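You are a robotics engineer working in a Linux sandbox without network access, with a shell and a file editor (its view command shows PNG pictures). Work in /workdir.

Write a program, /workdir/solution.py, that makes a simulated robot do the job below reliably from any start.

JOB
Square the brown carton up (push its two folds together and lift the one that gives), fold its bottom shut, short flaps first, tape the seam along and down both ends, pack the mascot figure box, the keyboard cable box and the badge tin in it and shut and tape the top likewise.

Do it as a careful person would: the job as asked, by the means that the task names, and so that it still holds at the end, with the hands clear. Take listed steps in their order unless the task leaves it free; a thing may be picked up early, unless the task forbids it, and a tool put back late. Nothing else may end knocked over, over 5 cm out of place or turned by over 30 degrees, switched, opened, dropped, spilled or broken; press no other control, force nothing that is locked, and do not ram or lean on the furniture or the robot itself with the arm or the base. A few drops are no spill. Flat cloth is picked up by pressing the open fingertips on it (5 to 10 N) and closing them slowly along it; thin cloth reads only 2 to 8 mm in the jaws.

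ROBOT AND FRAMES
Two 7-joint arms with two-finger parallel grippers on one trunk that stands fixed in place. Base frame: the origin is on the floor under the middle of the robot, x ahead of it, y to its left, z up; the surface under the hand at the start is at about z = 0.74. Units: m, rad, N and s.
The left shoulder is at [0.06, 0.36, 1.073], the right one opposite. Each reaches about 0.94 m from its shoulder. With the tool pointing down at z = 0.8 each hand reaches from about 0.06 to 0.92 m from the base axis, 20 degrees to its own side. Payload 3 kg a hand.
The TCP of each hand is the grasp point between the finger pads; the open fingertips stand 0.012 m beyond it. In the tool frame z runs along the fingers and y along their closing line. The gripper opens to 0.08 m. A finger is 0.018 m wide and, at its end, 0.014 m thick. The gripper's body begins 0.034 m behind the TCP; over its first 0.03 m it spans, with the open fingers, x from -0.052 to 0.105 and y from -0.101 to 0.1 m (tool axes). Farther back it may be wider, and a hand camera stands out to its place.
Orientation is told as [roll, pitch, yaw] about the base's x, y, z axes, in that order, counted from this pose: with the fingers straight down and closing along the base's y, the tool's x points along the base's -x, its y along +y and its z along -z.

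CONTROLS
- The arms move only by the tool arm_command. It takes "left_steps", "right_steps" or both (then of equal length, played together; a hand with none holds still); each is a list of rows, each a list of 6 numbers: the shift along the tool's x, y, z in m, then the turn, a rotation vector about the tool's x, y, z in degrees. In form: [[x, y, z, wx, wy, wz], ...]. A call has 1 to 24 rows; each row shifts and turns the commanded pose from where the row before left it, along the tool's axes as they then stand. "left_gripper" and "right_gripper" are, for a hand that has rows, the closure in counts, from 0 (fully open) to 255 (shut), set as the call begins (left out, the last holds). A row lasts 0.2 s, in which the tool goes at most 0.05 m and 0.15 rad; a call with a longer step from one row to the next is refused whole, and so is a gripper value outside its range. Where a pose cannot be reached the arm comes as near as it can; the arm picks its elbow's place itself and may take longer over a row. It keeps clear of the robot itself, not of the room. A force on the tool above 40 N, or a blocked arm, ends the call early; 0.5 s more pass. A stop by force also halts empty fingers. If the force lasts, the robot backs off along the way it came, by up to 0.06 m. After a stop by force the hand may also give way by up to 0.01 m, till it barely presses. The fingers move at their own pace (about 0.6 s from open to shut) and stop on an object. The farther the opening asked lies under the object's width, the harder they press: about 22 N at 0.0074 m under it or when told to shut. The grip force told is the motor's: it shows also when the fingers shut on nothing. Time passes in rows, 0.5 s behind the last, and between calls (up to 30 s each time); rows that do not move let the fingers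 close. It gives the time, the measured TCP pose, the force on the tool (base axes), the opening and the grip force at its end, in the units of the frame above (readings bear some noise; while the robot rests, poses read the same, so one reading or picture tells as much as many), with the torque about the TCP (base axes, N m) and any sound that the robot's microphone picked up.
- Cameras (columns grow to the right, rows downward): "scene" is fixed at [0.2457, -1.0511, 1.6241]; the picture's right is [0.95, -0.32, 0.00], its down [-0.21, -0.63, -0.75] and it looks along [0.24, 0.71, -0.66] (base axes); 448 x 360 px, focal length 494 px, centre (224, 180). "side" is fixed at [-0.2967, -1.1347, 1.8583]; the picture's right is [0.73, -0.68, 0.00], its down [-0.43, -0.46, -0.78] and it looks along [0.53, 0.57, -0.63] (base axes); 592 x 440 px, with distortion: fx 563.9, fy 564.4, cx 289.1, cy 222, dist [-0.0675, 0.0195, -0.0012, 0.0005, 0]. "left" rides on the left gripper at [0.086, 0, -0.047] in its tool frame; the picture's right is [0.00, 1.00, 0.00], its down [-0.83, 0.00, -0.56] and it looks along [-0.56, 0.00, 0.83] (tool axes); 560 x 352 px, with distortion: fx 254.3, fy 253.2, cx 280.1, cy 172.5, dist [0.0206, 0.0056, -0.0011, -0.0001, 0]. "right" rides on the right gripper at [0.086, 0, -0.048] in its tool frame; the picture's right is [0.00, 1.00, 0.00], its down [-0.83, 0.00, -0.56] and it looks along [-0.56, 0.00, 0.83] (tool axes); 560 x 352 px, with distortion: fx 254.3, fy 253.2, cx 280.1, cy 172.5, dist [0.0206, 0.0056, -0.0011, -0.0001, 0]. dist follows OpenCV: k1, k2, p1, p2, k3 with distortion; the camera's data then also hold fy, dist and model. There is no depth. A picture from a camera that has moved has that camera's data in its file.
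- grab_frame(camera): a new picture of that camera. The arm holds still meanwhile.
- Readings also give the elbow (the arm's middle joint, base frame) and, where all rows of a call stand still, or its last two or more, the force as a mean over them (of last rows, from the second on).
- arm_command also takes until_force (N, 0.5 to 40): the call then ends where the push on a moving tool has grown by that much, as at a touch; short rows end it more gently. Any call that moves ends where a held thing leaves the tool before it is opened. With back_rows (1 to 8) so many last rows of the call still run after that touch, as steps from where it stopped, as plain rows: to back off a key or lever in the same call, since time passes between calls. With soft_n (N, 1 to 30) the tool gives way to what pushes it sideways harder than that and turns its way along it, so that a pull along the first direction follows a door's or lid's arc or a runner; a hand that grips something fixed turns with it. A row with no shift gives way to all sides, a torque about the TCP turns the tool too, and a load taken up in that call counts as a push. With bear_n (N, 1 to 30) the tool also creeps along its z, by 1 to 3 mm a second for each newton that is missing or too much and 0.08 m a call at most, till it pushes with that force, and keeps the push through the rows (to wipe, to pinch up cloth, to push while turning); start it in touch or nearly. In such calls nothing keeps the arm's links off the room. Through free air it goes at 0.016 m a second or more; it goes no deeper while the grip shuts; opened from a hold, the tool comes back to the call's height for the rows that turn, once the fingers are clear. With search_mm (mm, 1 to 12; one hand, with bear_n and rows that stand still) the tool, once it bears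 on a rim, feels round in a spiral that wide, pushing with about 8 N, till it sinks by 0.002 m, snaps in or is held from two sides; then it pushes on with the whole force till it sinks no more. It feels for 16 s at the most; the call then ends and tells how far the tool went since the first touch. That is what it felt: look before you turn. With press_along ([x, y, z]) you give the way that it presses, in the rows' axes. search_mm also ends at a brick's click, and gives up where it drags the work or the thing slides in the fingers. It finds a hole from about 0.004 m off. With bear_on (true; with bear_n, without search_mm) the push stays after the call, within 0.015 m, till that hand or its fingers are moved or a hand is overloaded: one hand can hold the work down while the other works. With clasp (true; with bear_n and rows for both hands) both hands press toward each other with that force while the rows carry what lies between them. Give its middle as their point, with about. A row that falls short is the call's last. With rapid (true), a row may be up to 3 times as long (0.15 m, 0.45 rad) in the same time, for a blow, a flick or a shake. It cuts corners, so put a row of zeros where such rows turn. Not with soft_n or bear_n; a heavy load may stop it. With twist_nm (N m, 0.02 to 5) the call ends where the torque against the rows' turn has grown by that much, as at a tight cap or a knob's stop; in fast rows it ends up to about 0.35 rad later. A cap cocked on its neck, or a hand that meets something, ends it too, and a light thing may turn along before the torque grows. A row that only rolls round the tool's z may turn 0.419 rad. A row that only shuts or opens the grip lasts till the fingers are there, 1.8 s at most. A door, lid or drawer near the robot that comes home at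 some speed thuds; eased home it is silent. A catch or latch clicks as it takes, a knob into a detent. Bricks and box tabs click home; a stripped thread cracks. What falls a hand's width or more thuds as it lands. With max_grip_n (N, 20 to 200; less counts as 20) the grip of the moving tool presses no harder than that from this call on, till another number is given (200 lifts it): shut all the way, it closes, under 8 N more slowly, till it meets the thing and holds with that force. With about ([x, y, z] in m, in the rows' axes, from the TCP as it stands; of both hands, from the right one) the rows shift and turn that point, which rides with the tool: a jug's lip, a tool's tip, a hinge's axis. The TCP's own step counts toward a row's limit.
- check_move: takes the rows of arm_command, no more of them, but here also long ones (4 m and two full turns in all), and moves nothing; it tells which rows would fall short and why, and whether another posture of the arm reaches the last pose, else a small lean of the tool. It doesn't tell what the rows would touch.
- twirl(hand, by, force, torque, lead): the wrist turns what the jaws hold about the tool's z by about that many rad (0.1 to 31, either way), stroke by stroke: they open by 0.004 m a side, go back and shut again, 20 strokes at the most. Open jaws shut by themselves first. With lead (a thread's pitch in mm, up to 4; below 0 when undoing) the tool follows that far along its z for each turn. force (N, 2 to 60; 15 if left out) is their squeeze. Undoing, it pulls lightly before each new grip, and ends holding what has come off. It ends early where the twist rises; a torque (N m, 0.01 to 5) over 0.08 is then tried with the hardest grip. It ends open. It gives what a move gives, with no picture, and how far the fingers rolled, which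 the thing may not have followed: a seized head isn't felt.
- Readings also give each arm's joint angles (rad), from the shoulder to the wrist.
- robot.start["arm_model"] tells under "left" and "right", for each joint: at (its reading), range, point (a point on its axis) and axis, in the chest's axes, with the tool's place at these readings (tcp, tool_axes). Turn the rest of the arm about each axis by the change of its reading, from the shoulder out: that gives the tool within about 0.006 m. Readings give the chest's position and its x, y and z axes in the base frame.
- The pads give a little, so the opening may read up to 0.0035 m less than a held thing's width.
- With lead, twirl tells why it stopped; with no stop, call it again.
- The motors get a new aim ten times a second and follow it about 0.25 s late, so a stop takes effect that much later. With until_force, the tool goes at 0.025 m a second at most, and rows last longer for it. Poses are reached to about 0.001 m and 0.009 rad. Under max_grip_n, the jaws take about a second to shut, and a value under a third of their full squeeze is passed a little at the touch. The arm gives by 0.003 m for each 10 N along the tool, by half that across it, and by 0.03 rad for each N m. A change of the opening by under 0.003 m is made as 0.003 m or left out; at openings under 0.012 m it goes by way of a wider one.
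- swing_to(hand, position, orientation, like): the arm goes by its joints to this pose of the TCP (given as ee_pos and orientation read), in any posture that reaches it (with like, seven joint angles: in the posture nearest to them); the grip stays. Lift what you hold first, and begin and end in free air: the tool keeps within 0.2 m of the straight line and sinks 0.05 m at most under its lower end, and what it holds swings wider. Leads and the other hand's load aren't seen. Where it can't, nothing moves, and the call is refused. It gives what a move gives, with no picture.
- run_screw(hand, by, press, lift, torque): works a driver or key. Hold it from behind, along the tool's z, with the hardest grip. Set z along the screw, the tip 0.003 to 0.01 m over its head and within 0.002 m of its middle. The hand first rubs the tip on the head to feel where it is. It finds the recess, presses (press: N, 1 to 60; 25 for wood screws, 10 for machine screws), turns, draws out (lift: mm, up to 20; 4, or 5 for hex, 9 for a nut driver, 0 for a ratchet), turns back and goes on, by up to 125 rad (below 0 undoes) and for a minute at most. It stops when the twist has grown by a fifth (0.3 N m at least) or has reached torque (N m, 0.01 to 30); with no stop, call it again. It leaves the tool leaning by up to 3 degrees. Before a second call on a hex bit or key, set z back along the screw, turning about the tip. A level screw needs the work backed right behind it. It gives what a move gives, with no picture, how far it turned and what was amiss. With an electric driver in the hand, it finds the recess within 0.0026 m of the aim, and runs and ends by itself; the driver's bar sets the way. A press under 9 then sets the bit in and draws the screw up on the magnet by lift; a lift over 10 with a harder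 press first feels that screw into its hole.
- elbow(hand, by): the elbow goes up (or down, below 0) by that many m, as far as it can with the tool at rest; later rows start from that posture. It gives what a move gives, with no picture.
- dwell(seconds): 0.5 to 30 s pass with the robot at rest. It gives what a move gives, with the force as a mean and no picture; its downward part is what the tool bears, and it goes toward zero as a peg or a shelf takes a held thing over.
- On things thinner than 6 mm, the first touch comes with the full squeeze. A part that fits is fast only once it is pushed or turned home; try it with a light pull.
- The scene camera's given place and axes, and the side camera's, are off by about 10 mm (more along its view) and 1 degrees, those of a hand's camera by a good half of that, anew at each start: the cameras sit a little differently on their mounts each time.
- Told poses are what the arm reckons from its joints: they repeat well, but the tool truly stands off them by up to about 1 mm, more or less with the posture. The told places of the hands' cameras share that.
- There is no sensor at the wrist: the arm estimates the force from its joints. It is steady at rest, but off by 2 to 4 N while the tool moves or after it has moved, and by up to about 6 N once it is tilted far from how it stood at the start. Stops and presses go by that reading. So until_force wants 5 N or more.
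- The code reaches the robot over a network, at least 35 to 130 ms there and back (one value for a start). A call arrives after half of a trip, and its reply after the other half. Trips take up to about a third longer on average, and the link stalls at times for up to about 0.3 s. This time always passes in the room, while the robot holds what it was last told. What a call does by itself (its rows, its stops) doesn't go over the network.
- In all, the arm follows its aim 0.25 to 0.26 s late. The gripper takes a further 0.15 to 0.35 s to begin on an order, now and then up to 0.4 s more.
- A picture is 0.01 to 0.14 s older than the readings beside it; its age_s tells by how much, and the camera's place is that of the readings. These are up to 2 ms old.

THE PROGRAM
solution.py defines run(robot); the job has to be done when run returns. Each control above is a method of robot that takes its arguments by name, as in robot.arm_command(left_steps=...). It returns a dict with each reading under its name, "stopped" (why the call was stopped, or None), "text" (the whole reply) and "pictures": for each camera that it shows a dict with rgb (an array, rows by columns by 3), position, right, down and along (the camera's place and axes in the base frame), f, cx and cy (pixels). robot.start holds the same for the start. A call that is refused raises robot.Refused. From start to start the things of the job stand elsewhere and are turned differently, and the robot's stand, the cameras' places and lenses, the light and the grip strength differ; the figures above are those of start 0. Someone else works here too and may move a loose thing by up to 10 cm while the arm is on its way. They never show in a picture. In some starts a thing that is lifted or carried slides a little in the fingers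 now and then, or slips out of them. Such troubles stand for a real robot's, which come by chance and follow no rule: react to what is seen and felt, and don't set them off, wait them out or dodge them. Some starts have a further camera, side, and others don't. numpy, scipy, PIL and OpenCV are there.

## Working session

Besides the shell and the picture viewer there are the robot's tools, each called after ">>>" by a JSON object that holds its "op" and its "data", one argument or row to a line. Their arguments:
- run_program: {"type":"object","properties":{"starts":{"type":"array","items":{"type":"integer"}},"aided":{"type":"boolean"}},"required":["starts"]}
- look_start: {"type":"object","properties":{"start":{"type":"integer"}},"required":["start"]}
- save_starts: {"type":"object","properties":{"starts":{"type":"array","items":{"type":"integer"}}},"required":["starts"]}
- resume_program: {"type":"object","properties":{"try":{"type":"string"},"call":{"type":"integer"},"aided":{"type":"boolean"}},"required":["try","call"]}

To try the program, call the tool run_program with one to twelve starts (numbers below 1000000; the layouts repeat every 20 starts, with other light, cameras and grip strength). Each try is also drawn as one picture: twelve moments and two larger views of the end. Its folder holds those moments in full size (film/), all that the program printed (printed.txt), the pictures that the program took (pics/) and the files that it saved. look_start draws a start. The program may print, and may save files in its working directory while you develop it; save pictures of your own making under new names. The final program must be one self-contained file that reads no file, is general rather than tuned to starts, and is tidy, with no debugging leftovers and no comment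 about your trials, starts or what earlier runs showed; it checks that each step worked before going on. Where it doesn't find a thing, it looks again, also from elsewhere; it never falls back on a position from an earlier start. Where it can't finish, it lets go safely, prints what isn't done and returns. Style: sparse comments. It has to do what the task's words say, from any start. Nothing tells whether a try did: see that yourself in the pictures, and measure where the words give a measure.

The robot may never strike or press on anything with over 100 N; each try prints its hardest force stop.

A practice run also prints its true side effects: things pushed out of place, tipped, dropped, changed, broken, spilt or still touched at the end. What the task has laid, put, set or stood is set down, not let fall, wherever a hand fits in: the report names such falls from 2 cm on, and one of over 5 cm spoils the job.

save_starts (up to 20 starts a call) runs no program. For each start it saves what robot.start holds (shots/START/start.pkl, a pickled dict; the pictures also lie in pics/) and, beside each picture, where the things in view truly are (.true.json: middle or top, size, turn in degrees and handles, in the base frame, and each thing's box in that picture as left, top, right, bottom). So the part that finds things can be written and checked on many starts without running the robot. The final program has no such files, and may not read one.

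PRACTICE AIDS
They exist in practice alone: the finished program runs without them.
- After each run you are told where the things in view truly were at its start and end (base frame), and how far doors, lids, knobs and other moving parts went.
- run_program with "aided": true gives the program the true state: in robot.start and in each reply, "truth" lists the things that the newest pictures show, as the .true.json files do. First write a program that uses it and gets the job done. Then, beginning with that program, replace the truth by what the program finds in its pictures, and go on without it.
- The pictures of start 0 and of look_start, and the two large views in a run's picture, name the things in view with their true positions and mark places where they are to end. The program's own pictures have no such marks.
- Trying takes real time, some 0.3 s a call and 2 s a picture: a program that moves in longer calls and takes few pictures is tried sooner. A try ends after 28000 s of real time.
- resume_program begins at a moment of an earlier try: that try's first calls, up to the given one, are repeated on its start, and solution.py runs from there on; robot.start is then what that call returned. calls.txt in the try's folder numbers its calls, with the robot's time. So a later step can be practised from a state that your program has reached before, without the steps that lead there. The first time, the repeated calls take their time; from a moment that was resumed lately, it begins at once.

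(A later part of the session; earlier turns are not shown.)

```bash
cd /workdir; cat src/steps.py; cat src/stub.py src/dev.py exp/m1.py
```

```text
# ---------------------------------------------------------------- the job

CLEAR = TABLE + 0.34
SURVEY = (((0.36, 0.22, 1.20), (0.60, 0.20), 0), ((0.45, 0.12, 1.16), (0.52, 0.30), 50),
          ((0.50, 0.24, 1.20), (0.50, 0.20), 0), ((0.48, 0.40, 1.16), (0.56, 0.20), -50),
          ((0.60, 0.42, 1.18), (0.52, 0.16), -100))
TAPING_POSTURE = (-1.04, -1.0, 1.24, 2.8, -2.55, 0.75, 0.7)
# lean when picking up, depth of the grip, sideways tilt and offset when setting down
PACKING = {'mascot figure box': (24, 0.011, -14, -0.012), 'keyboard cable box': (30, 0.008, 20, 0.017),
           'badge tin': (-18, 0.002, -4, -0.002)}


def spots(x, y, yaws, step=0.012):
    return np.array([(*p, yaw) for p in lattice(*zip(x, y), step) for yaw in yaws])


def choose(candidates, gaps, enough, near, weight=0.03):
    """The spot with the most room, up to enough; of like ones the nearest."""
    best = np.argmax(np.minimum(gaps, enough) - weight * vec(*[Place(*c).gap(near) for c in candidates]))
    return Place(*candidates[best]), gaps[best]


class Job:
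    def __init__(self, robot):
        self.arms = Arms(robot)
        self.eyes = Eyes(self.arms)
        self.items = {}
        self.flat = self.box = self.home = self.gun = self.tray = self.foot = self.edge = None

    # ------------------------------------------------------------ looking and planning

    def survey(self):
        arms = self.arms
        arms.rise(CLEAR)
        views = []
        for (x, y, z), (tx, ty), yaw in SURVEY:
            arms.move(grip=dict.fromkeys(HANDS, OPEN), **{
                h: viewing(vec(x, s * (y + 0.08) - 0.12, z), vec(tx, s * (ty - 0.04) - 0.12, TABLE), s * yaw)
                for h, s in SIDE.items()})
            views += self.eyes.shoot(*HANDS)
        self.eyes.calibrate(views)
        self.flat, self.gun, self.items, self.tray, self.foot, self.edge = self.eyes.everything(views)

    def solids(self):
        return (gun_solids(self.gun) + [solid(self.tray, TRAY), leaflet_solid(self.foot)]
                + [item_solid(name, *item) for name, item in self.items.items()])

    def patch(self, yaws, x=(0.12, 0.29), step=0.012):
        """Spots between the tape gun and the things to pack."""
        return spots(self.edge + vec(*x), self.gun.y + vec(0.19, 0.39), yaws, step)

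    def look_at_flat(self):
        self.arms.rise(TABLE + 0.16)
        for _ in range(2):
            spot = Place(self.flat.x, self.flat.y, np.clip(self.flat.yaw, -115, -65))
            self.arms.move(**{h: viewing(spot.at(-0.24 * s, 0, 0.27), spot.at(-0.07 * s), spot.yaw + 90 - 90 * s)
                              for h, s in SIDE.items()})
            before, self.flat = self.flat, self.eyes.flat(self.eyes.shoot(*HANDS), self.flat)
            if self.flat.gap(before) < 0.04:
                break

    def look_at_box(self, state):
        self.arms.rise(CLEAR)
        for _ in range(2):
            spot = Place(self.box.x, self.box.y, 90)
            self.arms.move(grip=dict.fromkeys(HANDS, OPEN), **{
                h: viewing(spot.at(0.17 * s, 0.17, 0.43), spot.at(0.05 * s, 0, 0.12), -15 * s) for h, s in SIDE.items()})
            before, self.box = self.box, self.eyes.box(self.eyes.shoot(*HANDS), self.box, state)
            if self.box.gap(before) < 0.06:
                break

    def plan_home(self):
        """Where the carton can be folded, packed and taped."""
        rim = RIM['top']
        shape = underside(outline(END, FACE), hand_points(
            on_short_flaps(ORIGIN, rim, -0.03, 0.045), on_short_flaps(ORIGIN, rim, 0.022, -0.018),
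            *[pinching_long_flap(ORIGIN, rim, h, a, b) for h in HANDS for a, b in ((0, 0), (0, 0.05), (35, 0), (66, 0))]))
        candidates = spots((max(0.485, self.edge + 0.11), 0.58), self.gun.y + vec(0.19, 0.39), (88, 92, 96))
        candidates = candidates[candidates[:, 0] > 0.485 + 0.005 * (92 - candidates[:, 2])]
        fixed = gun_solids(self.gun) + [solid(self.tray, TRAY), leaflet_solid(self.foot)]
        reaching = hand_points(on_gun(self.gun), *[self.on_item(name) for name in self.items]) * vec(1, 1, 0) + TABLE * Z
        gaps = np.minimum(room(shape, candidates, fixed),
                          [distance(reaching, [solid(Place(*c), (2 * END, 2 * FACE, 0.3), -0.1)]).min() for c in candidates])
        self.home, gap = choose(candidates, gaps, 0.035, Place(0.53, -0.12, 92))
        note('home', self.home, gap)

    # ------------------------------------------------------------ squaring up

    def make_room(self):
        """Slides the flat carton until the fingers fit beside both folds."""
        body = outline(0.18, 0.126)
        shape = underside(hand_points(squeeze(ORIGIN, *SQUEEZE[0][:4], -0.005)), body)
        moments = [squeeze(ORIGIN, *key) for key in SQUEEZE]
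        for tries in range(8):
            self.look_at_flat()
            flat, solids = self.flat, self.solids()
            candidates = in_reach(moments, self.patch(range(-110, -69, 5), step=0.006))
            goal, best = choose(candidates, room(shape, candidates, solids), 0.012, flat, 0.05)
            gap = room(shape, flat.spot, solids)[0]
            note('flat', flat, gap, goal, best)
            if (abs(flat.yaw + 90) < 26 and flat.x > self.edge + 0.105 and gap > min(0.004, best - 0.001 * (2 + tries))
                    and (len(in_reach(moments, flat.spot)) or flat.gap(goal) < 0.02)):
                return
            turn = wrap(goal.yaw - flat.yaw)
            stops = self.patch(flat.yaw + np.clip(turn * np.linspace(0.4 * (abs(turn) > 45), 1, 5), -45, 45))
            stops = np.vstack([goal.spot[:int(abs(turn) <= 45)], stops])
            ends = [flat.spot, goal.spot] if abs(turn) < 90 else [flat.spot]
            gaps = np.min([room(body, end + k * (stops - end), solids) for end in ends for k in (0.33, 0.67, 1)], 0)
            self.slide(choose(stops, gaps, min(0.002, room(body, flat.spot, solids)[0]), goal, 0.02)[0])
        raise Trouble('there is no room to squeeze the carton')

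    def slide(self, goal):
        turn = wrap(goal.yaw - self.flat.yaw)
        start = Place(self.flat.x, self.flat.y, -90 - min(turn, 0))
        end = Place(goal.x, goal.y, start.yaw + turn)
        note('slide', goal)
        self.arms.play([on_flat(start, 0.1), on_flat(start, 0.012)], grip=dict.fromkeys(HANDS, counts(0.04)))
        self.arms.play([on_flat(start, -0.003)], 0.005)
        self.arms.play([on_flat(start.toward(end, k), -0.003) for k in np.linspace(0, 1, 3 + int(abs(turn) / 4))], 0.012)
        self.arms.play([on_flat(end, 0.008)], 0.006)
        self.flat = goal

    def squeezing(self):
        return (self.arms.force('right') - self.arms.force('left')) @ self.flat.u / 2

    def square_up(self):
        arms = self.arms
        self.make_room()
        flat = self.flat
        moments = [upend(ORIGIN, 0.126, 90, s) for s in (0, 0.027, 0.054)]
        candidates = in_reach(moments, self.patch(range(-105, -69, 5), (0.11, 0.29)))
        shape = underside(outline(0.1, 0.14), hand_points(*moments))
        stand, gap = choose(candidates, room(shape, candidates, self.solids()), 0.02, flat)
        note('stand', stand, gap)
        keys = np.array(SQUEEZE, float)
        beside = squeeze(flat, *keys[0, :4], -0.005)
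        arms.play([{h: shifted(p, z * Z) for h, p in beside.items()} for z in (0.08, 0.025)],
                  grip=dict.fromkeys(HANDS, counts(0.049)))
        arms.play([beside], 0.008)
        note('beside', *[arms.lag(h) * 1000 for h in HANDS])
        arms.play([squeeze(flat, *keys[0])], 0.004)
        keys[:2, 4] += np.clip(0.0005 * (26 - self.squeezing()), 0, 0.008)
        arms.play([squeeze(flat, *keys[0])], 0.002)
        note('pressed', *[arms.lag(h) * 1000 for h in HANDS])
        arms.play([squeeze(flat, *key) for key in ramp(keys[:2], (2, 9, 9, 9, 1)) + ramp(keys[1:3], (3.5, 4, 4, 4, 1))[1:]])
        note('lifted', *[arms.lag(h) * 1000 for h in HANDS])
        arms.play([squeeze(flat, *key) for key in ramp(keys[2:], (4.5, 4, 4, 4, 1))[1:]])
        note('diamond', *[arms.lag(h) * 1000 for h in HANDS])
        start = flat.moved(*(sum(p for p, _ in squeeze(ORIGIN, *SQUEEZE[-1]).values())[:2] / 2))
        arms.play([upend(start, z, 0) for z in (0.16, 0.175, 0.195)]
                  + [upend(start.toward(stand, k), 0.21, 90 * k) for k in np.linspace(0, 1, 16)]
                  + [upend(stand, z, 90) for z in (0.18, 0.15, 0.135, 0.13, 0.126)])
        note('stood', *[arms.lag(h) * 1000 for h in HANDS])
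        arms.play([upend(stand, 0.126, 90, s) for s in (0.002, 0.005, 0.012, 0.02, 0.03, 0.04, 0.048, 0.056)])
        arms.play([upend(stand, z, 90, s) for z, s in ((0.14, 0.064), (0.18, 0.08), (0.34, 0.09))])
        self.box = stand.moved(turn=141)

    def carry(self, end, lift=0.008):
        """Takes the standing carton by its near flap to where it is worked on."""
        arms, rim, box = self.arms, RIM[end], self.box
        arms.move(right=shifted(arms.aim['right'], -0.1 * Y), left=over_near_flap(box, rim, 0.06), grip={'left': counts(0.05)})
        arms.move(0.02, left=over_near_flap(box, rim))
        arms.grip(left=SHUT)
        note('pinch', arms.width('left'))
        arms.move(0.02, left=[over_near_flap(box.toward(self.home, k), rim, lift) for k in np.linspace(0, 1, 6)])
        arms.move(0.004, left=over_near_flap(self.home, rim))
        arms.grip(left=counts(0.04))
        arms.move(left=over_near_flap(self.home, rim, 0.06))
        self.box = self.home

    def bring_home(self, end, state):
        for _ in range(3):
            self.look_at_box(state)
            note('box', self.box)
            if self.box.gap(self.home) < 0.015:
                return
            self.carry(end, 0.008 if end == 'bottom' or self.items else 0)
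        raise Trouble('the carton cannot be moved into reach')

    # ------------------------------------------------------------ folding

    def fold_short_flaps(self, end):
        arms, rim, box = self.arms, RIM[end], self.box
        arms.play([on_short_flaps(box, rim, -0.035, 0.13), on_short_flaps(box, rim, -0.03, 0.045)])
        arms.play([on_short_flaps(box, rim, 0.022, 0.045), on_short_flaps(box, rim, 0.022, 0.002)], 0.008)
        arms.play([on_short_flaps(box, rim, 0.022, -0.016)], 0.005)
        note('shorts', *[arms.lag(h) * 1000 for h in HANDS])
        arms.play([on_short_flaps(box, rim, 0.022, 0.06)], 0.015)
        arms.play([on_short_flaps(box, rim, 0, 0.12)])

    def fold_long_flaps(self, end):
        arms, rim, box = self.arms, RIM[end], self.box

        def pinch(hand, angle, back=0):
            return pinching_long_flap(box, rim, hand, angle, back)

        def approach(hand):
            p, R = pinch(hand, 0, 0.05)
            return [(p + 0.16 * Z, lean(SIDE[hand] * box.u, 25, -1)), (p + 0.06 * Z, R), (p, R)]

        arms.move(left=approach('left'), right=[across_short_flaps(box, rim, z) for z in (0.2, 0.13, 0.05)],
                  grip={'left': counts(0.04), 'right': OPEN})
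        arms.move(0.012, left=pinch('left', 0), right=across_short_flaps(box, rim, -0.004))
        arms.grip(left=SHUT)
        note('far pinched', arms.width('left'), arms.lag('right') * 1000)
        arms.move(left=[pinch('left', a) for a in range(3, 37, 3)])
        note('far 36')
        arms.move(right=across_short_flaps(box, rim, 0.14))
        arms.move(right=approach('right'), grip={'right': counts(0.04)})
        arms.move(0.012, left=[pinch('left', a) for a in range(42, 67, 6)],
                  right=[pinch('right', 0, b) for b in np.linspace(0.04, 0, 5)])
        arms.grip(right=SHUT)
        note('near pinched', arms.width('right'))
        arms.move(right=[pinch('right', a) for a in (*range(3, 30, 3), *range(30, 67, 6))])
        note('both 66')
        arms.play([{h: pinch(h, a) for h in HANDS} for a in range(60, 35, -6)])
        arms.grip(**dict.fromkeys(HANDS, counts(0.035)))
        arms.play([{h: pinch(h, 36, 0.05) for h in HANDS}], 0.02)
        arms.play([{h: shifted(pinch(h, 36, 0.05), 0.1 * Z) for h in HANDS},
                   {h: (box.at(0.2 * s, 0, rim + 0.2), down(0)) for h, s in SIDE.items()}])

    def hold_seam(self, end):
        arms, rim, box = self.arms, RIM[end], self.box
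        arms.move(left=[on_seam(box, rim, 0.04, z) for z in (0.13, 0.065)], grip={'left': OPEN})
        for height, opening in ((0.04, 0.08), (0.025, 0.06), (0.01, 0.045), (-0.006, 0.035)):
            arms.move(0.006, left=on_seam(box, rim, 0.04, height), grip={'left': counts(opening)})
        note('held', arms.lag('left') * 1000)

    # ------------------------------------------------------------ packing

    def on_item(self, name, above=0):
        place, size, base = self.items[name]
        slant, depth = PACKING[name][:2]
        u = place.u * np.sign(place.u @ vec(-1, 1, 0))
        return place.at(z=base + size[2] - depth + above) + (size[0] / 2 - 0.013) * u * (slant > 0), lean(u, slant)


def note(tag, *a):
    A = JOB[0].arms if JOB else None
    f = lambda x: f'({x.x:.3f},{x.y:.3f},{x.yaw:.0f})' if isinstance(x, Place) else f'{x:.3f}' if isinstance(x, (float, np.floating)) else str(x.round(1)) if isinstance(x, np.ndarray) else str(x)
    s = f"{getattr(A, 'n', 0)} {tag} " + ' '.join(map(f, a))
    _notes.write(f"{s} | t={A.now['t']:.0f} F{A.force('left').round()}{A.force('right').round()} {cart()} q" + ' '.join(str(vec(*A.now[h + '_joint angles']).round(1)) for h in HANDS) + '\n'); _notes.flush()
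JOB = []
_notes = open('notes.txt', 'w')
def fresh(n):
    t = TRUTH.get(n)
    return t if t and t.get('k') == _take.k else None
def true_box(up):
    c = TRUTH['brown carton']; a = heading(c['yaw']); n = np.cross(Z, a) * (1 if up == 'bottom' else -1)
    w = [TRUTH.get(f'brown carton {k} wall') for k in ('left', 'right', 'back')]
    al = max((x for x in w[:2] if x), key=lambda x: x['k'])['now']
    if w[0] and w[1] and min(w[0]['k'], w[1]['k']) > c['k']:
        l, r = vec(*w[0]['centre']), vec(*w[1]['centre']); m = (l + r) / 2; yaw = bearing(l - r)
    else:
        m = vec(*c['centre']) + 0.0767 * sin(al) * n + 0.075 * cos(al) * a; yaw = c['yaw']
    return Place(m[0], m[1], 90 + wrap(yaw - 90, 180))
class Eyes:
    def __init__(self, arms): self.arms = arms
    def shoot(self, *hands):
        out = []
        for h in hands:
            self.arms.call('grab_frame', camera=h); out.append(self.arms.n)
        return out
    def calibrate(self, views): pass
    def log(self, kind, views, guess, found, *more):
        P = lambda p: [p.x, p.y, p.yaw] if p else None
        open('looks.jsonl', 'a').write(json.dumps([kind, views, P(guess), P(found), *more]) + '\n'); return found
    def everything(self, views):
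        P = lambda t: Place(*t['centre'][:2], t['yaw'])
        lead = TRUTH['purple lead']['centre']; e, y0 = lead[0] - .305, lead[1] - .345
        l = TRUTH.get('carton leaflet'); leaf = P(l) if l else Place(e + .505, y0 - .22, -90)
        return (self.flat(views, None), self.gun(views, None), {n: self.item(n, views, None) for n in ITEMS}, P(TRUTH['keyboard cable box']), leaf.moved(0, -.0965), e)
    def flat(self, views, guess):
        t = max((TRUTH.get(n, {'k': -1}) for n in ('brown carton inside', 'brown carton')), key=lambda t: t['k'])
        return self.log('flat', views, guess, Place(*t['top'][:2], t['yaw']).moved(.075, .045) if 'top' in t else Place(*t['centre'][:2], t['yaw']).moved(.075))
    def gun(self, views, guess):
        t = TRUTH['red tape gun']; return self.log('gun', views, guess, Place(*t['centre'][:2], t['yaw']))
    def item(self, name, views, guess):
        t = TRUTH[name]; return self.log(name, views, guess and guess[0], Place(*t['centre'][:2], t['yaw'])), ITEMS[name], t['foot_top_z'][0] - TABLE
    def box(self, views, guess, state):
        return self.log('box', views, guess, true_box(state[0]), state)


# ================================================================ DEV ONLY
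import json
np.set_printoptions(precision=3, suppress=True, linewidth=170)
TRUTH = {}
_log = open('truth.jsonl', 'w')
_call = Arms.call
def _take(o, name=''):
    tr = o.get('truth')
    if isinstance(tr, dict): tr = tr.get('things', tr)
    _take.k = getattr(_take, 'k', 0) + 1
    for t in tr or []: TRUTH[t['name']] = dict(t, k=_take.k)
    if name == 'grab_frame': _log.write(json.dumps({'k': _take.k - 1, 'things': tr}) + '\n'); _log.flush()
def _dev_call(self, name, **args):
    o = _call(self, name, **args); _take(o, name); self.n = getattr(self, 'n', 0) + 1
    return o
Arms.call = _dev_call
def pic(A, *cams):
    for c in cams:
        if c in A.robot.start.get('pictures', {}) or c != 'side':
            try: A.call('grab_frame', camera=c)
            except A.robot.Refused: pass
def T(n): return TRUTH['brown carton' + (' ' + n if n else '')]
def cart():
    s = ' '.join(f"{n[13:].replace(' flap','').replace(' bottom','B').replace(' top','T').replace(' wall','W')}={t['now']:.0f}" for n, t in sorted(TRUTH.items()) if 'now' in t and n.startswith('brown'))
    c = TRUTH.get('brown carton', {})
    return f"C{c.get('centre')} {c.get('yaw')} {c.get('tilt')} {s}"
def say(A, tag, q=False, c=True):
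    print(f"[{tag}] t={A.now['t']:.0f} F", A.force('left').round(), A.force('right').round(), cart() if c else '')
    if q: print('     q', *(vec(*A.now[h + '_joint angles']).round(2) for h in HANDS))
def run(robot):
    J = Job(robot); JOB.append(J); _take(robot.start); A = J.arms
    try:
        J.survey(); J.plan_home(); J.square_up(); J.bring_home('bottom', ('bottom', 'open'))
        J.fold_short_flaps('bottom'); J.look_at_box(('bottom', 'shorts')); note('box', J.box)
        J.fold_long_flaps('bottom'); J.look_at_box(('bottom', 'ajar')); note('box', J.box); J.hold_seam('bottom'); pic(A, 'right', 'scene')
    except (Trouble, robot.Refused) as e:
        note('TROUBLE', e); print('TROUBLE', e); pic(A, 'scene', 'side')
```

```bash
cd /workdir; ./mk.sh src/base.py src/shapes.py src/dev.py src/stub.py src/steps.py exp/m1.py; python3 tools/mock.py exp/m1.py 0 15 | tail -20; cat tools/mock.py; cat tools/n.sh; cat tools/last.py
```

```text
0 121s home (0.57,-0.21,92) 38 slide (0.58,-0.24,-85) stand (0.51,-0.21,-95) 24 | slide=3r:roll square_up=5r:roll
15 141s home (0.54,-0.21,88) 36 slide (0.38,-0.24,-51) slide (0.37,-0.24,-75) slide (0.37,-0.23,-75) stand (0.36,-0.22,-100) 20 | slide=3r:roll square_up=6r:roll
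"""mock.py mainfile starts... : dry run, prints plan and least clearances per step"""
import sys,pickle,inspect; sys.path.insert(0,'tools')
import lay
exec(open('src/base.py').read()+open('src/shapes.py').read()+open('src/steps.py').read()+open(sys.argv[1]).read())
np.set_printoptions(precision=3,suppress=True,linewidth=170)
OUT=[];JOB=[]
def note(tag,*a):
    if tag in('home','stand','flip','slide','TROUBLE'): OUT.append(tag+' '+' '.join(f'({x.x:.2f},{x.y:.2f},{x.yaw:.0f})' if isinstance(x,Place) else f'{x*1e3:.0f}' if isinstance(x,(float,np.floating)) else str(x) for x in a))
def pic(*a): pass
def _take(*a): pass
class Eyes:
    def __init__(s,arms): pass
    def shoot(s,*h): return []
    def calibrate(s,v): pass
    def everything(s,v):
        T=lay.things(S); e=lay.edge(S); y0=T['purple lead']['centre'][1]-.345; P=lambda t:Place(*t['centre'][:2],t['yaw'])
        t=T['brown carton inside']; l=T.get('carton leaflet'); leaf=P(l) if l else Place(e+.505,y0-.22,-90)
        return Place(*t['top'][:2],t['yaw']).moved(.075,.045),P(T['red tape gun']),{n:(P(T[n]),sz,.006) for n,sz in ITEMS.items()},P(T['keyboard cable box']),leaf.moved(0,-.0965),e
    def flat(s,v,g): return g
    def gun(s,v,g): return g
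    def item(s,n,v,g): return g
    def box(s,v,g,st): return g
    def __getattr__(s,n): return lambda *a,**k: True
class Robot:
    class Refused(Exception): pass
    def __init__(s):
        s.start=pickle.load(open(f'shots/{S}/start.pkl','rb')); s.o={k:v for k,v in s.start.items() if k!='pictures'}; s.o['stopped']=None; s.rows=0; s.calls=0; s.gaps={}
    def put(s,h,p,R):
        s.o[h+'_ee_pos']=list(p); s.o[h+'_orientation']=list(Rotation.from_matrix(R@DOWN).as_euler('xyz'))
        J=JOB[0]
        if J.gun:
            st=[f.function for f in inspect.stack(0) if hasattr(Job,f.function) and f.function!='run']; pts=hand_points((p,R))
            g=[distance(pts,[o]).min() for o in J.solids()]+[pts[:,2].min()-TABLE+.02]; i=int(np.argmin(g)); k=st[0] if st else '?'
            nm=(['handle','roll','nose','tray','leaf']+[n[:4] for n in J.items]+['table'])[i]
            if g[i]<s.gaps.get(k,(1,))[0]: s.gaps[k]=g[i],h[0]+':'+nm
    def arm_command(s,**a):
        s.calls+=1
        for h in HANDS:
            p=vec(*s.o[h+'_ee_pos']); R=Rotation.from_euler('xyz',s.o[h+'_orientation']).as_matrix()@DOWN
            for r in a.get(h+'_steps',[]):
                assert np.linalg.norm(r[:3])<=.05 and np.radians(np.linalg.norm(r[3:]))<=.15
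                p=p+R@r[:3]; R=R@Rotation.from_rotvec(r[3:],degrees=True).as_matrix(); s.put(h,p,R)
            if h+'_gripper' in a: s.o[h+'_width']=.08*(1-a[h+'_gripper']/255)
        s.rows+=max(len(a.get(h+'_steps',[])) for h in HANDS); return dict(s.o)
    def swing_to(s,hand,position,orientation,like):
        s.put(hand,vec(*position),Rotation.from_euler('xyz',orientation).as_matrix()@DOWN); return dict(s.o)
MOCK=True
for S in map(int,sys.argv[2:] or range(20)):
    OUT.clear(); JOB.clear(); r=Robot(); run(r)
    print(S,f'{r.rows*.2+r.calls*.65:.0f}s',*OUT,'|',*[f'{k}={g*1e3:.0f}{n}' for k,(g,n) in r.gaps.items() if g<.012])
#!/bin/bash
# n.sh run [from-line] [cols]: notes without joint angles
for d in runs/$1*; do echo "== $d"; tail -n +${2:-1} $d/notes.txt | sed -e 's/ q\[.*//' -e 's/  */ /g' -e 's/\[ /[/g' -e 's/\. / /g' -e 's/\.\]/]/g' -e 's/ [a-z]*[BT]=-\?0\b//g' -e 's/ backW=[0-9]*//' -e 's/ rightW=[0-9]*//' | cut -c1-${3:-200}; done
import sys,glob,os; sys.path.insert(0,'tools')
from mont import mont
from PIL import Image
# last.py n cols scale [filter] [run]
n,cols,sc=int(sys.argv[1]),int(sys.argv[2]),float(sys.argv[3]); flt=sys.argv[4] if len(sys.argv)>4 else ''
run=sorted(glob.glob('runs/'+(sys.argv[5] if len(sys.argv)>5 else '')+'*'))[-1]
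fs=sorted(f for f in glob.glob(run+'/pics/*.png') if flt in os.path.basename(f))[-n:]
ims=[Image.open(f).convert('RGB').rotate(180) if ('left' in f or 'right' in f) else Image.open(f).convert('RGB') for f in fs]
mont(ims,'v/a.png',cols,sc,[f.split('/')[-1] for f in fs])
```

```bash
cd /workdir; cat exp/f1.py; echo ------; cat exp/p3.py; echo -----; cat exp/e25.py
```

```text
def quarter(A, c, e, corners, h0, kappa, to):
    f = np.cross(e, Z)
    RR = lean(rot(Z, 8) @ -e, 77, -1); corner = vec(0.009, 0.008 * np.sign(RR[:, 1] @ e), TIP)
    def hands(P, turn, gl, gr=None):
        K = rot(-e, turn - kappa); gr = gl if gr is None else gr
        return {'left': touching(P + (0.1086 + gl) * e, e, K @ lean(e, 77, -1)), 'right': (P - (0.1086 + gr) * e - RR @ corner, RR)}
    def play(S, **kw): A.move(**{h: [s[h] for s in S] for h in HANDS}, **kw)
    def rep(tag):
        print(tag, [round(A.force(h) @ e) for h in HANDS], (A.aim['left'][1].T @ vec(*A.now['left_wrist_torque'])).round(2), T('')['centre'], T('')['yaw'], T('')['tilt'], A.width('left'))
    P = c + (0.74 + h0) * Z; G = -0.005
    depth = lambda t: max(-(a * sin(t) + b * cos(t)) for a, b in corners)
    play([hands(P + 0.10 * Z, 0, 0.035), hands(P, 0, 0.025)], grip={'left': counts(0.05), 'right': SHUT}); say(A, 'beside', q=True, c=False); pic(A, 'side'); rep('b')
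    play([hands(P, 0, 0.006, 0.012), hands(P, 0, -0.004, 0.012), hands(P, 0, G - 0.004, G + 0.004)], step=0.004); rep('clasp')
    P = P - 0.004 * e; c = c - 0.004 * e
    play([hands(P + 0.012 * Z, 0, G)], step=0.006); rep('up')
    for t0 in (0, 30, 60):
        play([hands(c + (to - c) * min(1, t / 45) + (0.74 + depth(t) + 0.012) * Z, t, G) for t in range(t0 + 6, t0 + 31, 6)], step=0.03); rep(t0 + 30)
    say(A, 'turned', q=True, c=False); pic(A, 'side')
    Q = to + (0.74 + depth(90)) * Z
    play([hands(Q, 90, G), hands(Q, 90, 0.004)], step=0.004); rep('set')
    play([hands(Q, 90, 0.03), hands(Q + 0.12 * Z, 90, 0.045)]); pic(A, 'side'); rep('off')
def run(robot):
    A = Arms(robot); _take(robot.start)
    C = vec(0.420, -0.131, 0); e = heading(73); f = np.cross(e, Z)
    for h, s in SIDE.items():
        A.swing(h, (vec(0.45, -0.15 + s * 0.3, 1.12), down(0)))
    A.move(left=(A.aim['left'][0], down(70)), right=(A.aim['right'][0], down(-100))); pic(A, 'side')
    W = 0.0786
    to = vec(0.45, -0.16, 0)
    quarter(A, C + 0.03 * f, e, [(a - 0.03, b - 0.127) for a in (-W, W) for b in (0, 0.18)], 0.127, 45, to)
    if T('')['tilt'] == 90: return
    back = to - 0.053 * f
    quarter(A, back + 0.075 * f, e, [(a - 0.075, b - W - 0.035) for a in (0, 0.18) for b in (0, 2 * W)], W + 0.035, 66, to)
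    for n, t in TRUTH.items():
        if 'brown' in n: print(n[6:], t.get('centre', t.get('top')), t.get('pivot', ''), t.get('size', ''))
    pic(A, 'scene')
------
def box():
    l, r = vec(*T('left wall')['centre']), vec(*T('right wall')['centre']); c = (l + r) / 2; c[2] = 0
    e = unit(l - r); e = e * np.sign(e[1])
    return c, e, np.cross(e, Z)
def run(robot):
    A = Arms(robot); _take(robot.start)
    for h, s in SIDE.items():
        A.move(**{h: (A.aim[h][0] + 0.15 * Z + s * 0.02 * Y, down(s * 60))})
        A.move(**{h: (vec(0.45, -0.15 + s * 0.35, 1.12), down(0))}, grip={h: OPEN})
    pic(A, 'side', 'left')
    def item(n):
        C, e, f = box(); B = np.array([e, f, Z])
        t = TRUTH[n]; print('  ', n, (B @ (vec(*t['centre']) - C - 0.747 * Z) * 1000).round(), round(t['yaw'] - bearing(f)), t['tilt'], 'z', t['foot_top_z'], A.heard)
    for n, gam, deep, tau, s in (('mascot figure box', 24, 0.011, -20, -0.019), ('keyboard cable box', 24, 0.008, 20, 0.019), ('badge tin', -18, 0.002, -20, -0.019)):
        t = TRUTH[n]; u = heading(t['yaw']); u = u * np.sign(u @ vec(-1, 1, 0))
        R = lean(u, gam)
        p = vec(*t['centre']) + (0 if 'tin' in n else t['size'][0] / 2 - 0.013) * u; p[2] = t['foot_top_z'][1] - deep
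        A.move(left=[(p + 0.25 * Z, R), (p + 0.04 * Z, R)], grip={'left': counts(0.072)}); A.move(left=(p, R), step=0.015); A.grip(left=SHUT); pic(A, 'side')
        A.move(left=(p + 0.27 * Z, R)); pic(A, 'left'); say(A, n, q=True, c=False); item(n)
        C, e, f = box(); B = np.array([e, f, Z])
        R = rot(f, tau) @ rot(e, 18) @ frame(-Z, y=e)
        P = C + (0.038 - 0.0767) * f + s * e
        A.move(left=[(P + 1.03 * Z, R), (P + 0.99 * Z, R)]); pic(A, 'left'); item(n)
        ok = A.move(left=(P + 0.80 * Z, R), step=0.005, until_force=6, must=False)
        C2, e2, _ = box()
        print('tcp', (B @ (A.pose('left')[0] - C - 0.747 * Z) * 1000).round(), 'F', (B @ A.force('left')).round(), 'dC', (B @ (C2 - C) * 1000).round(), round(bearing(e2) - bearing(e), 1), T('')['tilt'], [T(k + ' top flap')['now'] for k in ('back', 'front', 'left', 'right')])
        pic(A, 'left'); item(n)
        A.grip(left=counts(0.068)); item(n)
        A.move(left=(P + 0.98 * Z, R)); A.move(left=(C + 1.02 * Z + 0.02 * f, rot(e, -25) @ frame(-Z, y=e))); pic(A, 'left'); item(n)
-----
def run(robot):
    b = Bot(robot)
    C=V(0.4165,-0.1495,0.919); psi=250; e=hdir(psi); n=np.cross(Z,e)
    at=lambda s,h,y=0:C+s*e+h*Z+y*n
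    G=Gun(b,at(-.07,.007),psi,-10); b.cmd['right']=G.pose(G.st)
    B=np.array([e,n,Z])
    def rep(t):
        p,R=b.pose('right'); r=p+R@V(-0.1865,-0.033,0); pc,Rc=b.cmd['right']; c=b.truth['brown carton']
        print(t,(B@(r-C)*1000).round(),'dR',np.degrees(B@Rot.from_matrix(R@Rc.T).as_rotvec()).round(1),'F',(B@b.force('right')).round(),'C',(B@(V(*c['centre'])-C)*1000).round(),c['yaw'],b.last.get('heard',''))
    b.go(left=(b.cmd['left'][0]+.12*Z+.05*Y,None)); b.pic('scene'); rep('0')
    G.to([*at(.04,.007),None,15],step=.012); rep('mid')
    G.to([*at(.095,.007),None,45],step=.012); rep('edge')
    G.to(*[[*at(.1085+.010*np.sin(x),-.002+.010*np.cos(x)),None,60] for x in (0,.4,.8,1.2,1.57)],step=.006); rep('corner')
    G.to([*at(.1175,-.04),None,60],step=.008); rep('down')
    G.to([*at(.1165,-.075),None,60],step=.008); rep('down'); b.pic('scene')
    for f in (52,46,40,34):
        G.to([*at(.1165,-.075),None,f]); rep(f)
        if 'snap' in str(b.last.get('heard')): break
    G.to([*at(.15,-.075),None,None],step=.008); rep('off'); cart(b)
    G.to([*at(.2,.03,.05),None,15],step=.02); b.pic('scene'); rep('away')
    u=hdir(0); v=np.cross(Z,u); p=V(0.513,-0.494,0.767)-0.045*u-0.016*v; R=down(0)
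    b.go(right=[(p+.25*Z,R),(p+.02*Z,R)],step=.03,turn=.1); b.go(right=(p,R),step=.005); b.grip(right=90,n=3); b.go(right=(p+.28*Z,R)); gun(b); b.pic('scene'); b.pic('side'); cart(b); b.info(q=True)
```

>>> {"op": "run_program", "data": {
  "starts": [0,15],
  "aided": true
}}

```text
start 0: the program ran to its end; ended at 162 s after 102 calls; force stops 0; side effects: prize carton back bottom is still touched; prize carton front bottom is still touched; picture: runs/054_start0/film.png
truly, at the start (base frame, m): brown carton middle [0.515, -0.175, 0.742], turned -90.0 degrees; mascot figure box middle [0.445, 0.007, 0.767], turned 174.0 degrees; brown carton inside top [0.47, -0.175, 0.818], turned -90.0 degrees; keyboard cable box middle [0.461, 0.1, 0.762], turned 170.0 degrees; badge tin middle [0.477, 0.194, 0.761], turned 170.0 degrees; prize board middle [0.461, 0.1, 0.743], turned 170.0 degrees; brown carton back top flap middle [0.604, -0.325, 0.751], turned to 0.0 degrees (shut 90.0, open 0.0); brown carton back wall middle [0.515, -0.325, 0.751], turned to 178.0 degrees (shut 90.0, open 0.0); brown carton right wall middle [0.515, -0.355, 0.744], turned to 2.0 degrees (shut 90.0, open 0.0); brown carton front top flap middle [0.604, -0.175, 0.742], turned to 0.0 degrees (shut 90.0, open 0.0); brown carton left top flap middle [0.6, -0.145, 0.748], turned to 0.0 degrees (shut 90.0, open 0.0); purple lead middle [0.655, 0.295, 0.743]; brown carton left wall middle [0.515, -0.145, 0.748], turned to 2.0 degrees (shut 90.0, open 0.0); brown carton back bottom flap middle [0.426, -0.325, 0.751], turned to 0.0 degrees (shut 90.0, open 0.0); brown carton right bottom flap middle [0.43, -0.355, 0.744], turned to -0.0 degrees (shut 90.0, open 0.0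); red tape gun middle [0.535, -0.525, 0.769], turned 10.0 degrees
truly, at the end (base frame, m): brown carton middle [0.491, -0.201, 0.866], turned -88.0 degrees; mascot figure box middle [0.445, 0.007, 0.767], turned 174.0 degrees; brown carton inside top [0.567, -0.199, 0.911], turned -88.0 degrees; keyboard cable box middle [0.461, 0.1, 0.762], turned 170.0 degrees; badge tin middle [0.477, 0.194, 0.761], turned 170.0 degrees; brown carton left bottom flap middle [0.566, -0.13, 0.913], turned to 89.7 degrees (shut 90.0, open 0.0); brown carton front bottom flap middle [0.529, -0.2, 0.917], turned to 90.0 degrees (shut 90.0, open 0.0); brown carton back bottom flap middle [0.606, -0.198, 0.917], turned to 90.0 degrees (shut 90.0, open 0.0); brown carton left wall middle [0.565, -0.092, 0.866], turned to 89.9 degrees (shut 90.0, open 0.0); brown carton right bottom flap middle [0.569, -0.267, 0.913], turned to 89.7 degrees (shut 90.0, open 0.0); brown carton back wall middle [0.644, -0.197, 0.866], turned to 90.1 degrees (shut 90.0, open 0.0); brown carton right wall middle [0.571, -0.305, 0.866], turned to 89.9 degrees (shut 90.0, open 0.0); brown carton left top flap middle [0.565, -0.092, 0.781], turned to 0.0 degrees (shut 90.0, open 0.0); brown carton front top flap middle [0.492, -0.201, 0.778], turned to 1.7 degrees (shut 90.0, open 0.0); brown carton back top flap middle [0.643, -0.197, 0.778], turned to 1.5 degrees (shut 90.0, open 0.0); brown carton right top flap middle [0.57, -0.305, 0.782], turned to 0.0 degrees (shut 90.0, open 0.0)
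truly, parts that move: brown carton back top flap turns from 90 (shut) to 0 (open) degrees: 0 at the start, 0 to 1.5 on the way, 1.5 at the end; brown carton back wall turns from 90 (shut) to 0 (open) degrees: 178 at the start, 45 to 178 on the way, 90.1 at the end; brown carton right wall turns from 90 (shut) to 0 (open) degrees: 2 at the start, 2 to 135 on the way, 89.9 at the end; brown carton front top flap turns from 90 (shut) to 0 (open) degrees: 0 at the start, -1.5 to 1.7 on the way, 1.7 at the end; brown carton left top flap turns from 90 (shut) to 0 (open) degrees: 0 at the start, 0 to 0 on the way, 0 at the end; brown carton left wall turns from 90 (shut) to 0 (open) degrees: 2 at the start, 2 to 135 on the way, 89.9 at the end; brown carton back bottom flap turns from 90 (shut) to 0 (open) degrees: 0 at the start, 0 to 90 on the way, 90 at the end; brown carton right bottom flap turns from 90 (shut) to 0 (open) degrees: -0 at the start, -0 to 124.3 on the way, 89.7 at the end

start 15: the program ran to its end; ended at 73 s after 53 calls; force stops 0; side effects: prize carton is still touched; prize carton right is still touched; prize carton left is still touched; picture: runs/054_start15/film.png
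truly, at the start (base frame, m): brown carton middle [0.398, -0.161, 0.742], turned -6.0 degrees; mascot figure box middle [0.406, 0.229, 0.767], turned 11.0 degrees; brown carton inside top [0.393, -0.206, 0.818], turned -6.0 degrees; keyboard cable box middle [0.419, 0.135, 0.762], turned 7.0 degrees; badge tin middle [0.431, 0.04, 0.761], turned 7.0 degrees; red tape gun middle [0.43, -0.49, 0.769], turned -1.0 degrees; field recorder middle [0.78, 0.185, 0.77], turned -90.0 degrees; blue lead middle [0.634, 0.295, 0.743]; brown carton back bottom flap middle [0.538, -0.266, 0.751], turned to 0.0 degrees (shut 90.0, open 0.0); purple lead middle [0.555, 0.295, 0.743]; headphone amp middle [0.78, 0.315, 0.777], turned -90.0 degrees; prize board middle [0.419, 0.135, 0.743], turned 7.0 degrees; brown carton front bottom flap middle [0.389, -0.25, 0.742], turned to 0.0 degrees (shut 90.0, open 0.0); carton leaflet middle [0.776, -0.274, 0.873], turned -106.0 degrees; brown carton back wall middle [0.547, -0.178, 0.751], turned to 178.0 degrees (shut 90.0, open 0.0); brown carton left bottom flap middle [0.359, -0.243, 0.748], turned to 0.0 degrees (shut 90.0, open 0.0)
truly, at the end (base frame, m): brown carton middle [0.358, -0.185, 0.819], turned -75.0 degrees; mascot figure box middle [0.407, 0.229, 0.767], turned 12.0 degrees; brown carton inside top [0.329, -0.251, 0.87], turned -75.0 degrees; keyboard cable box middle [0.42, 0.135, 0.762], turned 8.0 degrees; badge tin middle [0.433, 0.041, 0.761], turned 8.0 degrees; brown carton left wall middle [0.34, -0.12, 0.973], turned to 135.0 degrees (shut 90.0, open 0.0); brown carton right wall middle [0.378, -0.26, 0.817], turned to 135.0 degrees (shut 90.0, open 0.0); brown carton left top flap middle [0.423,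 -0.098, 0.973], turned to 0.2 degrees (shut 90.0, open 0.0); brown carton back wall middle [0.36, -0.194, 0.971], turned to 45.0 degrees (shut 90.0, open 0.0); brown carton left bottom flap middle [0.258, -0.141, 0.973], turned to 0.0 degrees (shut 90.0, open 0.0); brown carton right top flap middle [0.46, -0.238, 0.817], turned to -0.0 degrees (shut 90.0, open 0.0); brown carton right bottom flap middle [0.295, -0.281, 0.817], turned to 0.0 degrees (shut 90.0, open 0.0); brown carton back top flap middle [0.446, -0.171, 0.971], turned to 0.0 degrees (shut 90.0, open 0.0); brown carton back bottom flap middle [0.274, -0.217, 0.971], turned to 0.4 degrees (shut 90.0, open 0.0); brown carton front top flap middle [0.444, -0.162, 0.819], turned to 0.1 degrees (shut 90.0, open 0.0); brown carton front bottom flap middle [0.272, -0.208, 0.819], turned to 0.1 degrees (shut 90.0, open 0.0)
truly, parts that move: brown carton back bottom flap turns from 90 (shut) to 0 (open) degrees: 0 at the start, 0 to 0.5 on the way, 0.4 at the end; brown carton front bottom flap turns from 90 (shut) to 0 (open) degrees: 0 at the start, 0 to 0.1 on the way, 0.1 at the end; brown carton back wall turns from 90 (shut) to 0 (open) degrees: 178 at the start, 45 to 178 on the way, 45 at the end; brown carton left bottom flap turns from 90 (shut) to 0 (open) degrees: 0 at the start, 0 to 0 on the way, 0 at the end; brown carton back top flap turns from 90 (shut) to 0 (open) degrees: 0 at the start, 0 to 0 on the way, 0 at the end; brown carton front top flap turns from 90 (shut) to 0 (open) degrees: 0 at the start, 0 to 0.1 on the way, 0.1 at the end; brown carton left top flap turns from 90 (shut) to 0 (open) degrees: 0 at the start, 0 to 0.4 on the way, 0.2 at the end; brown carton right bottom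 flap turns from 90 (shut) to 0 (open) degrees: -0 at the start, -0.1 to -0 on the way, 0 at the end
TROUBLE left hand out of reach, approached as far as the arm can
```

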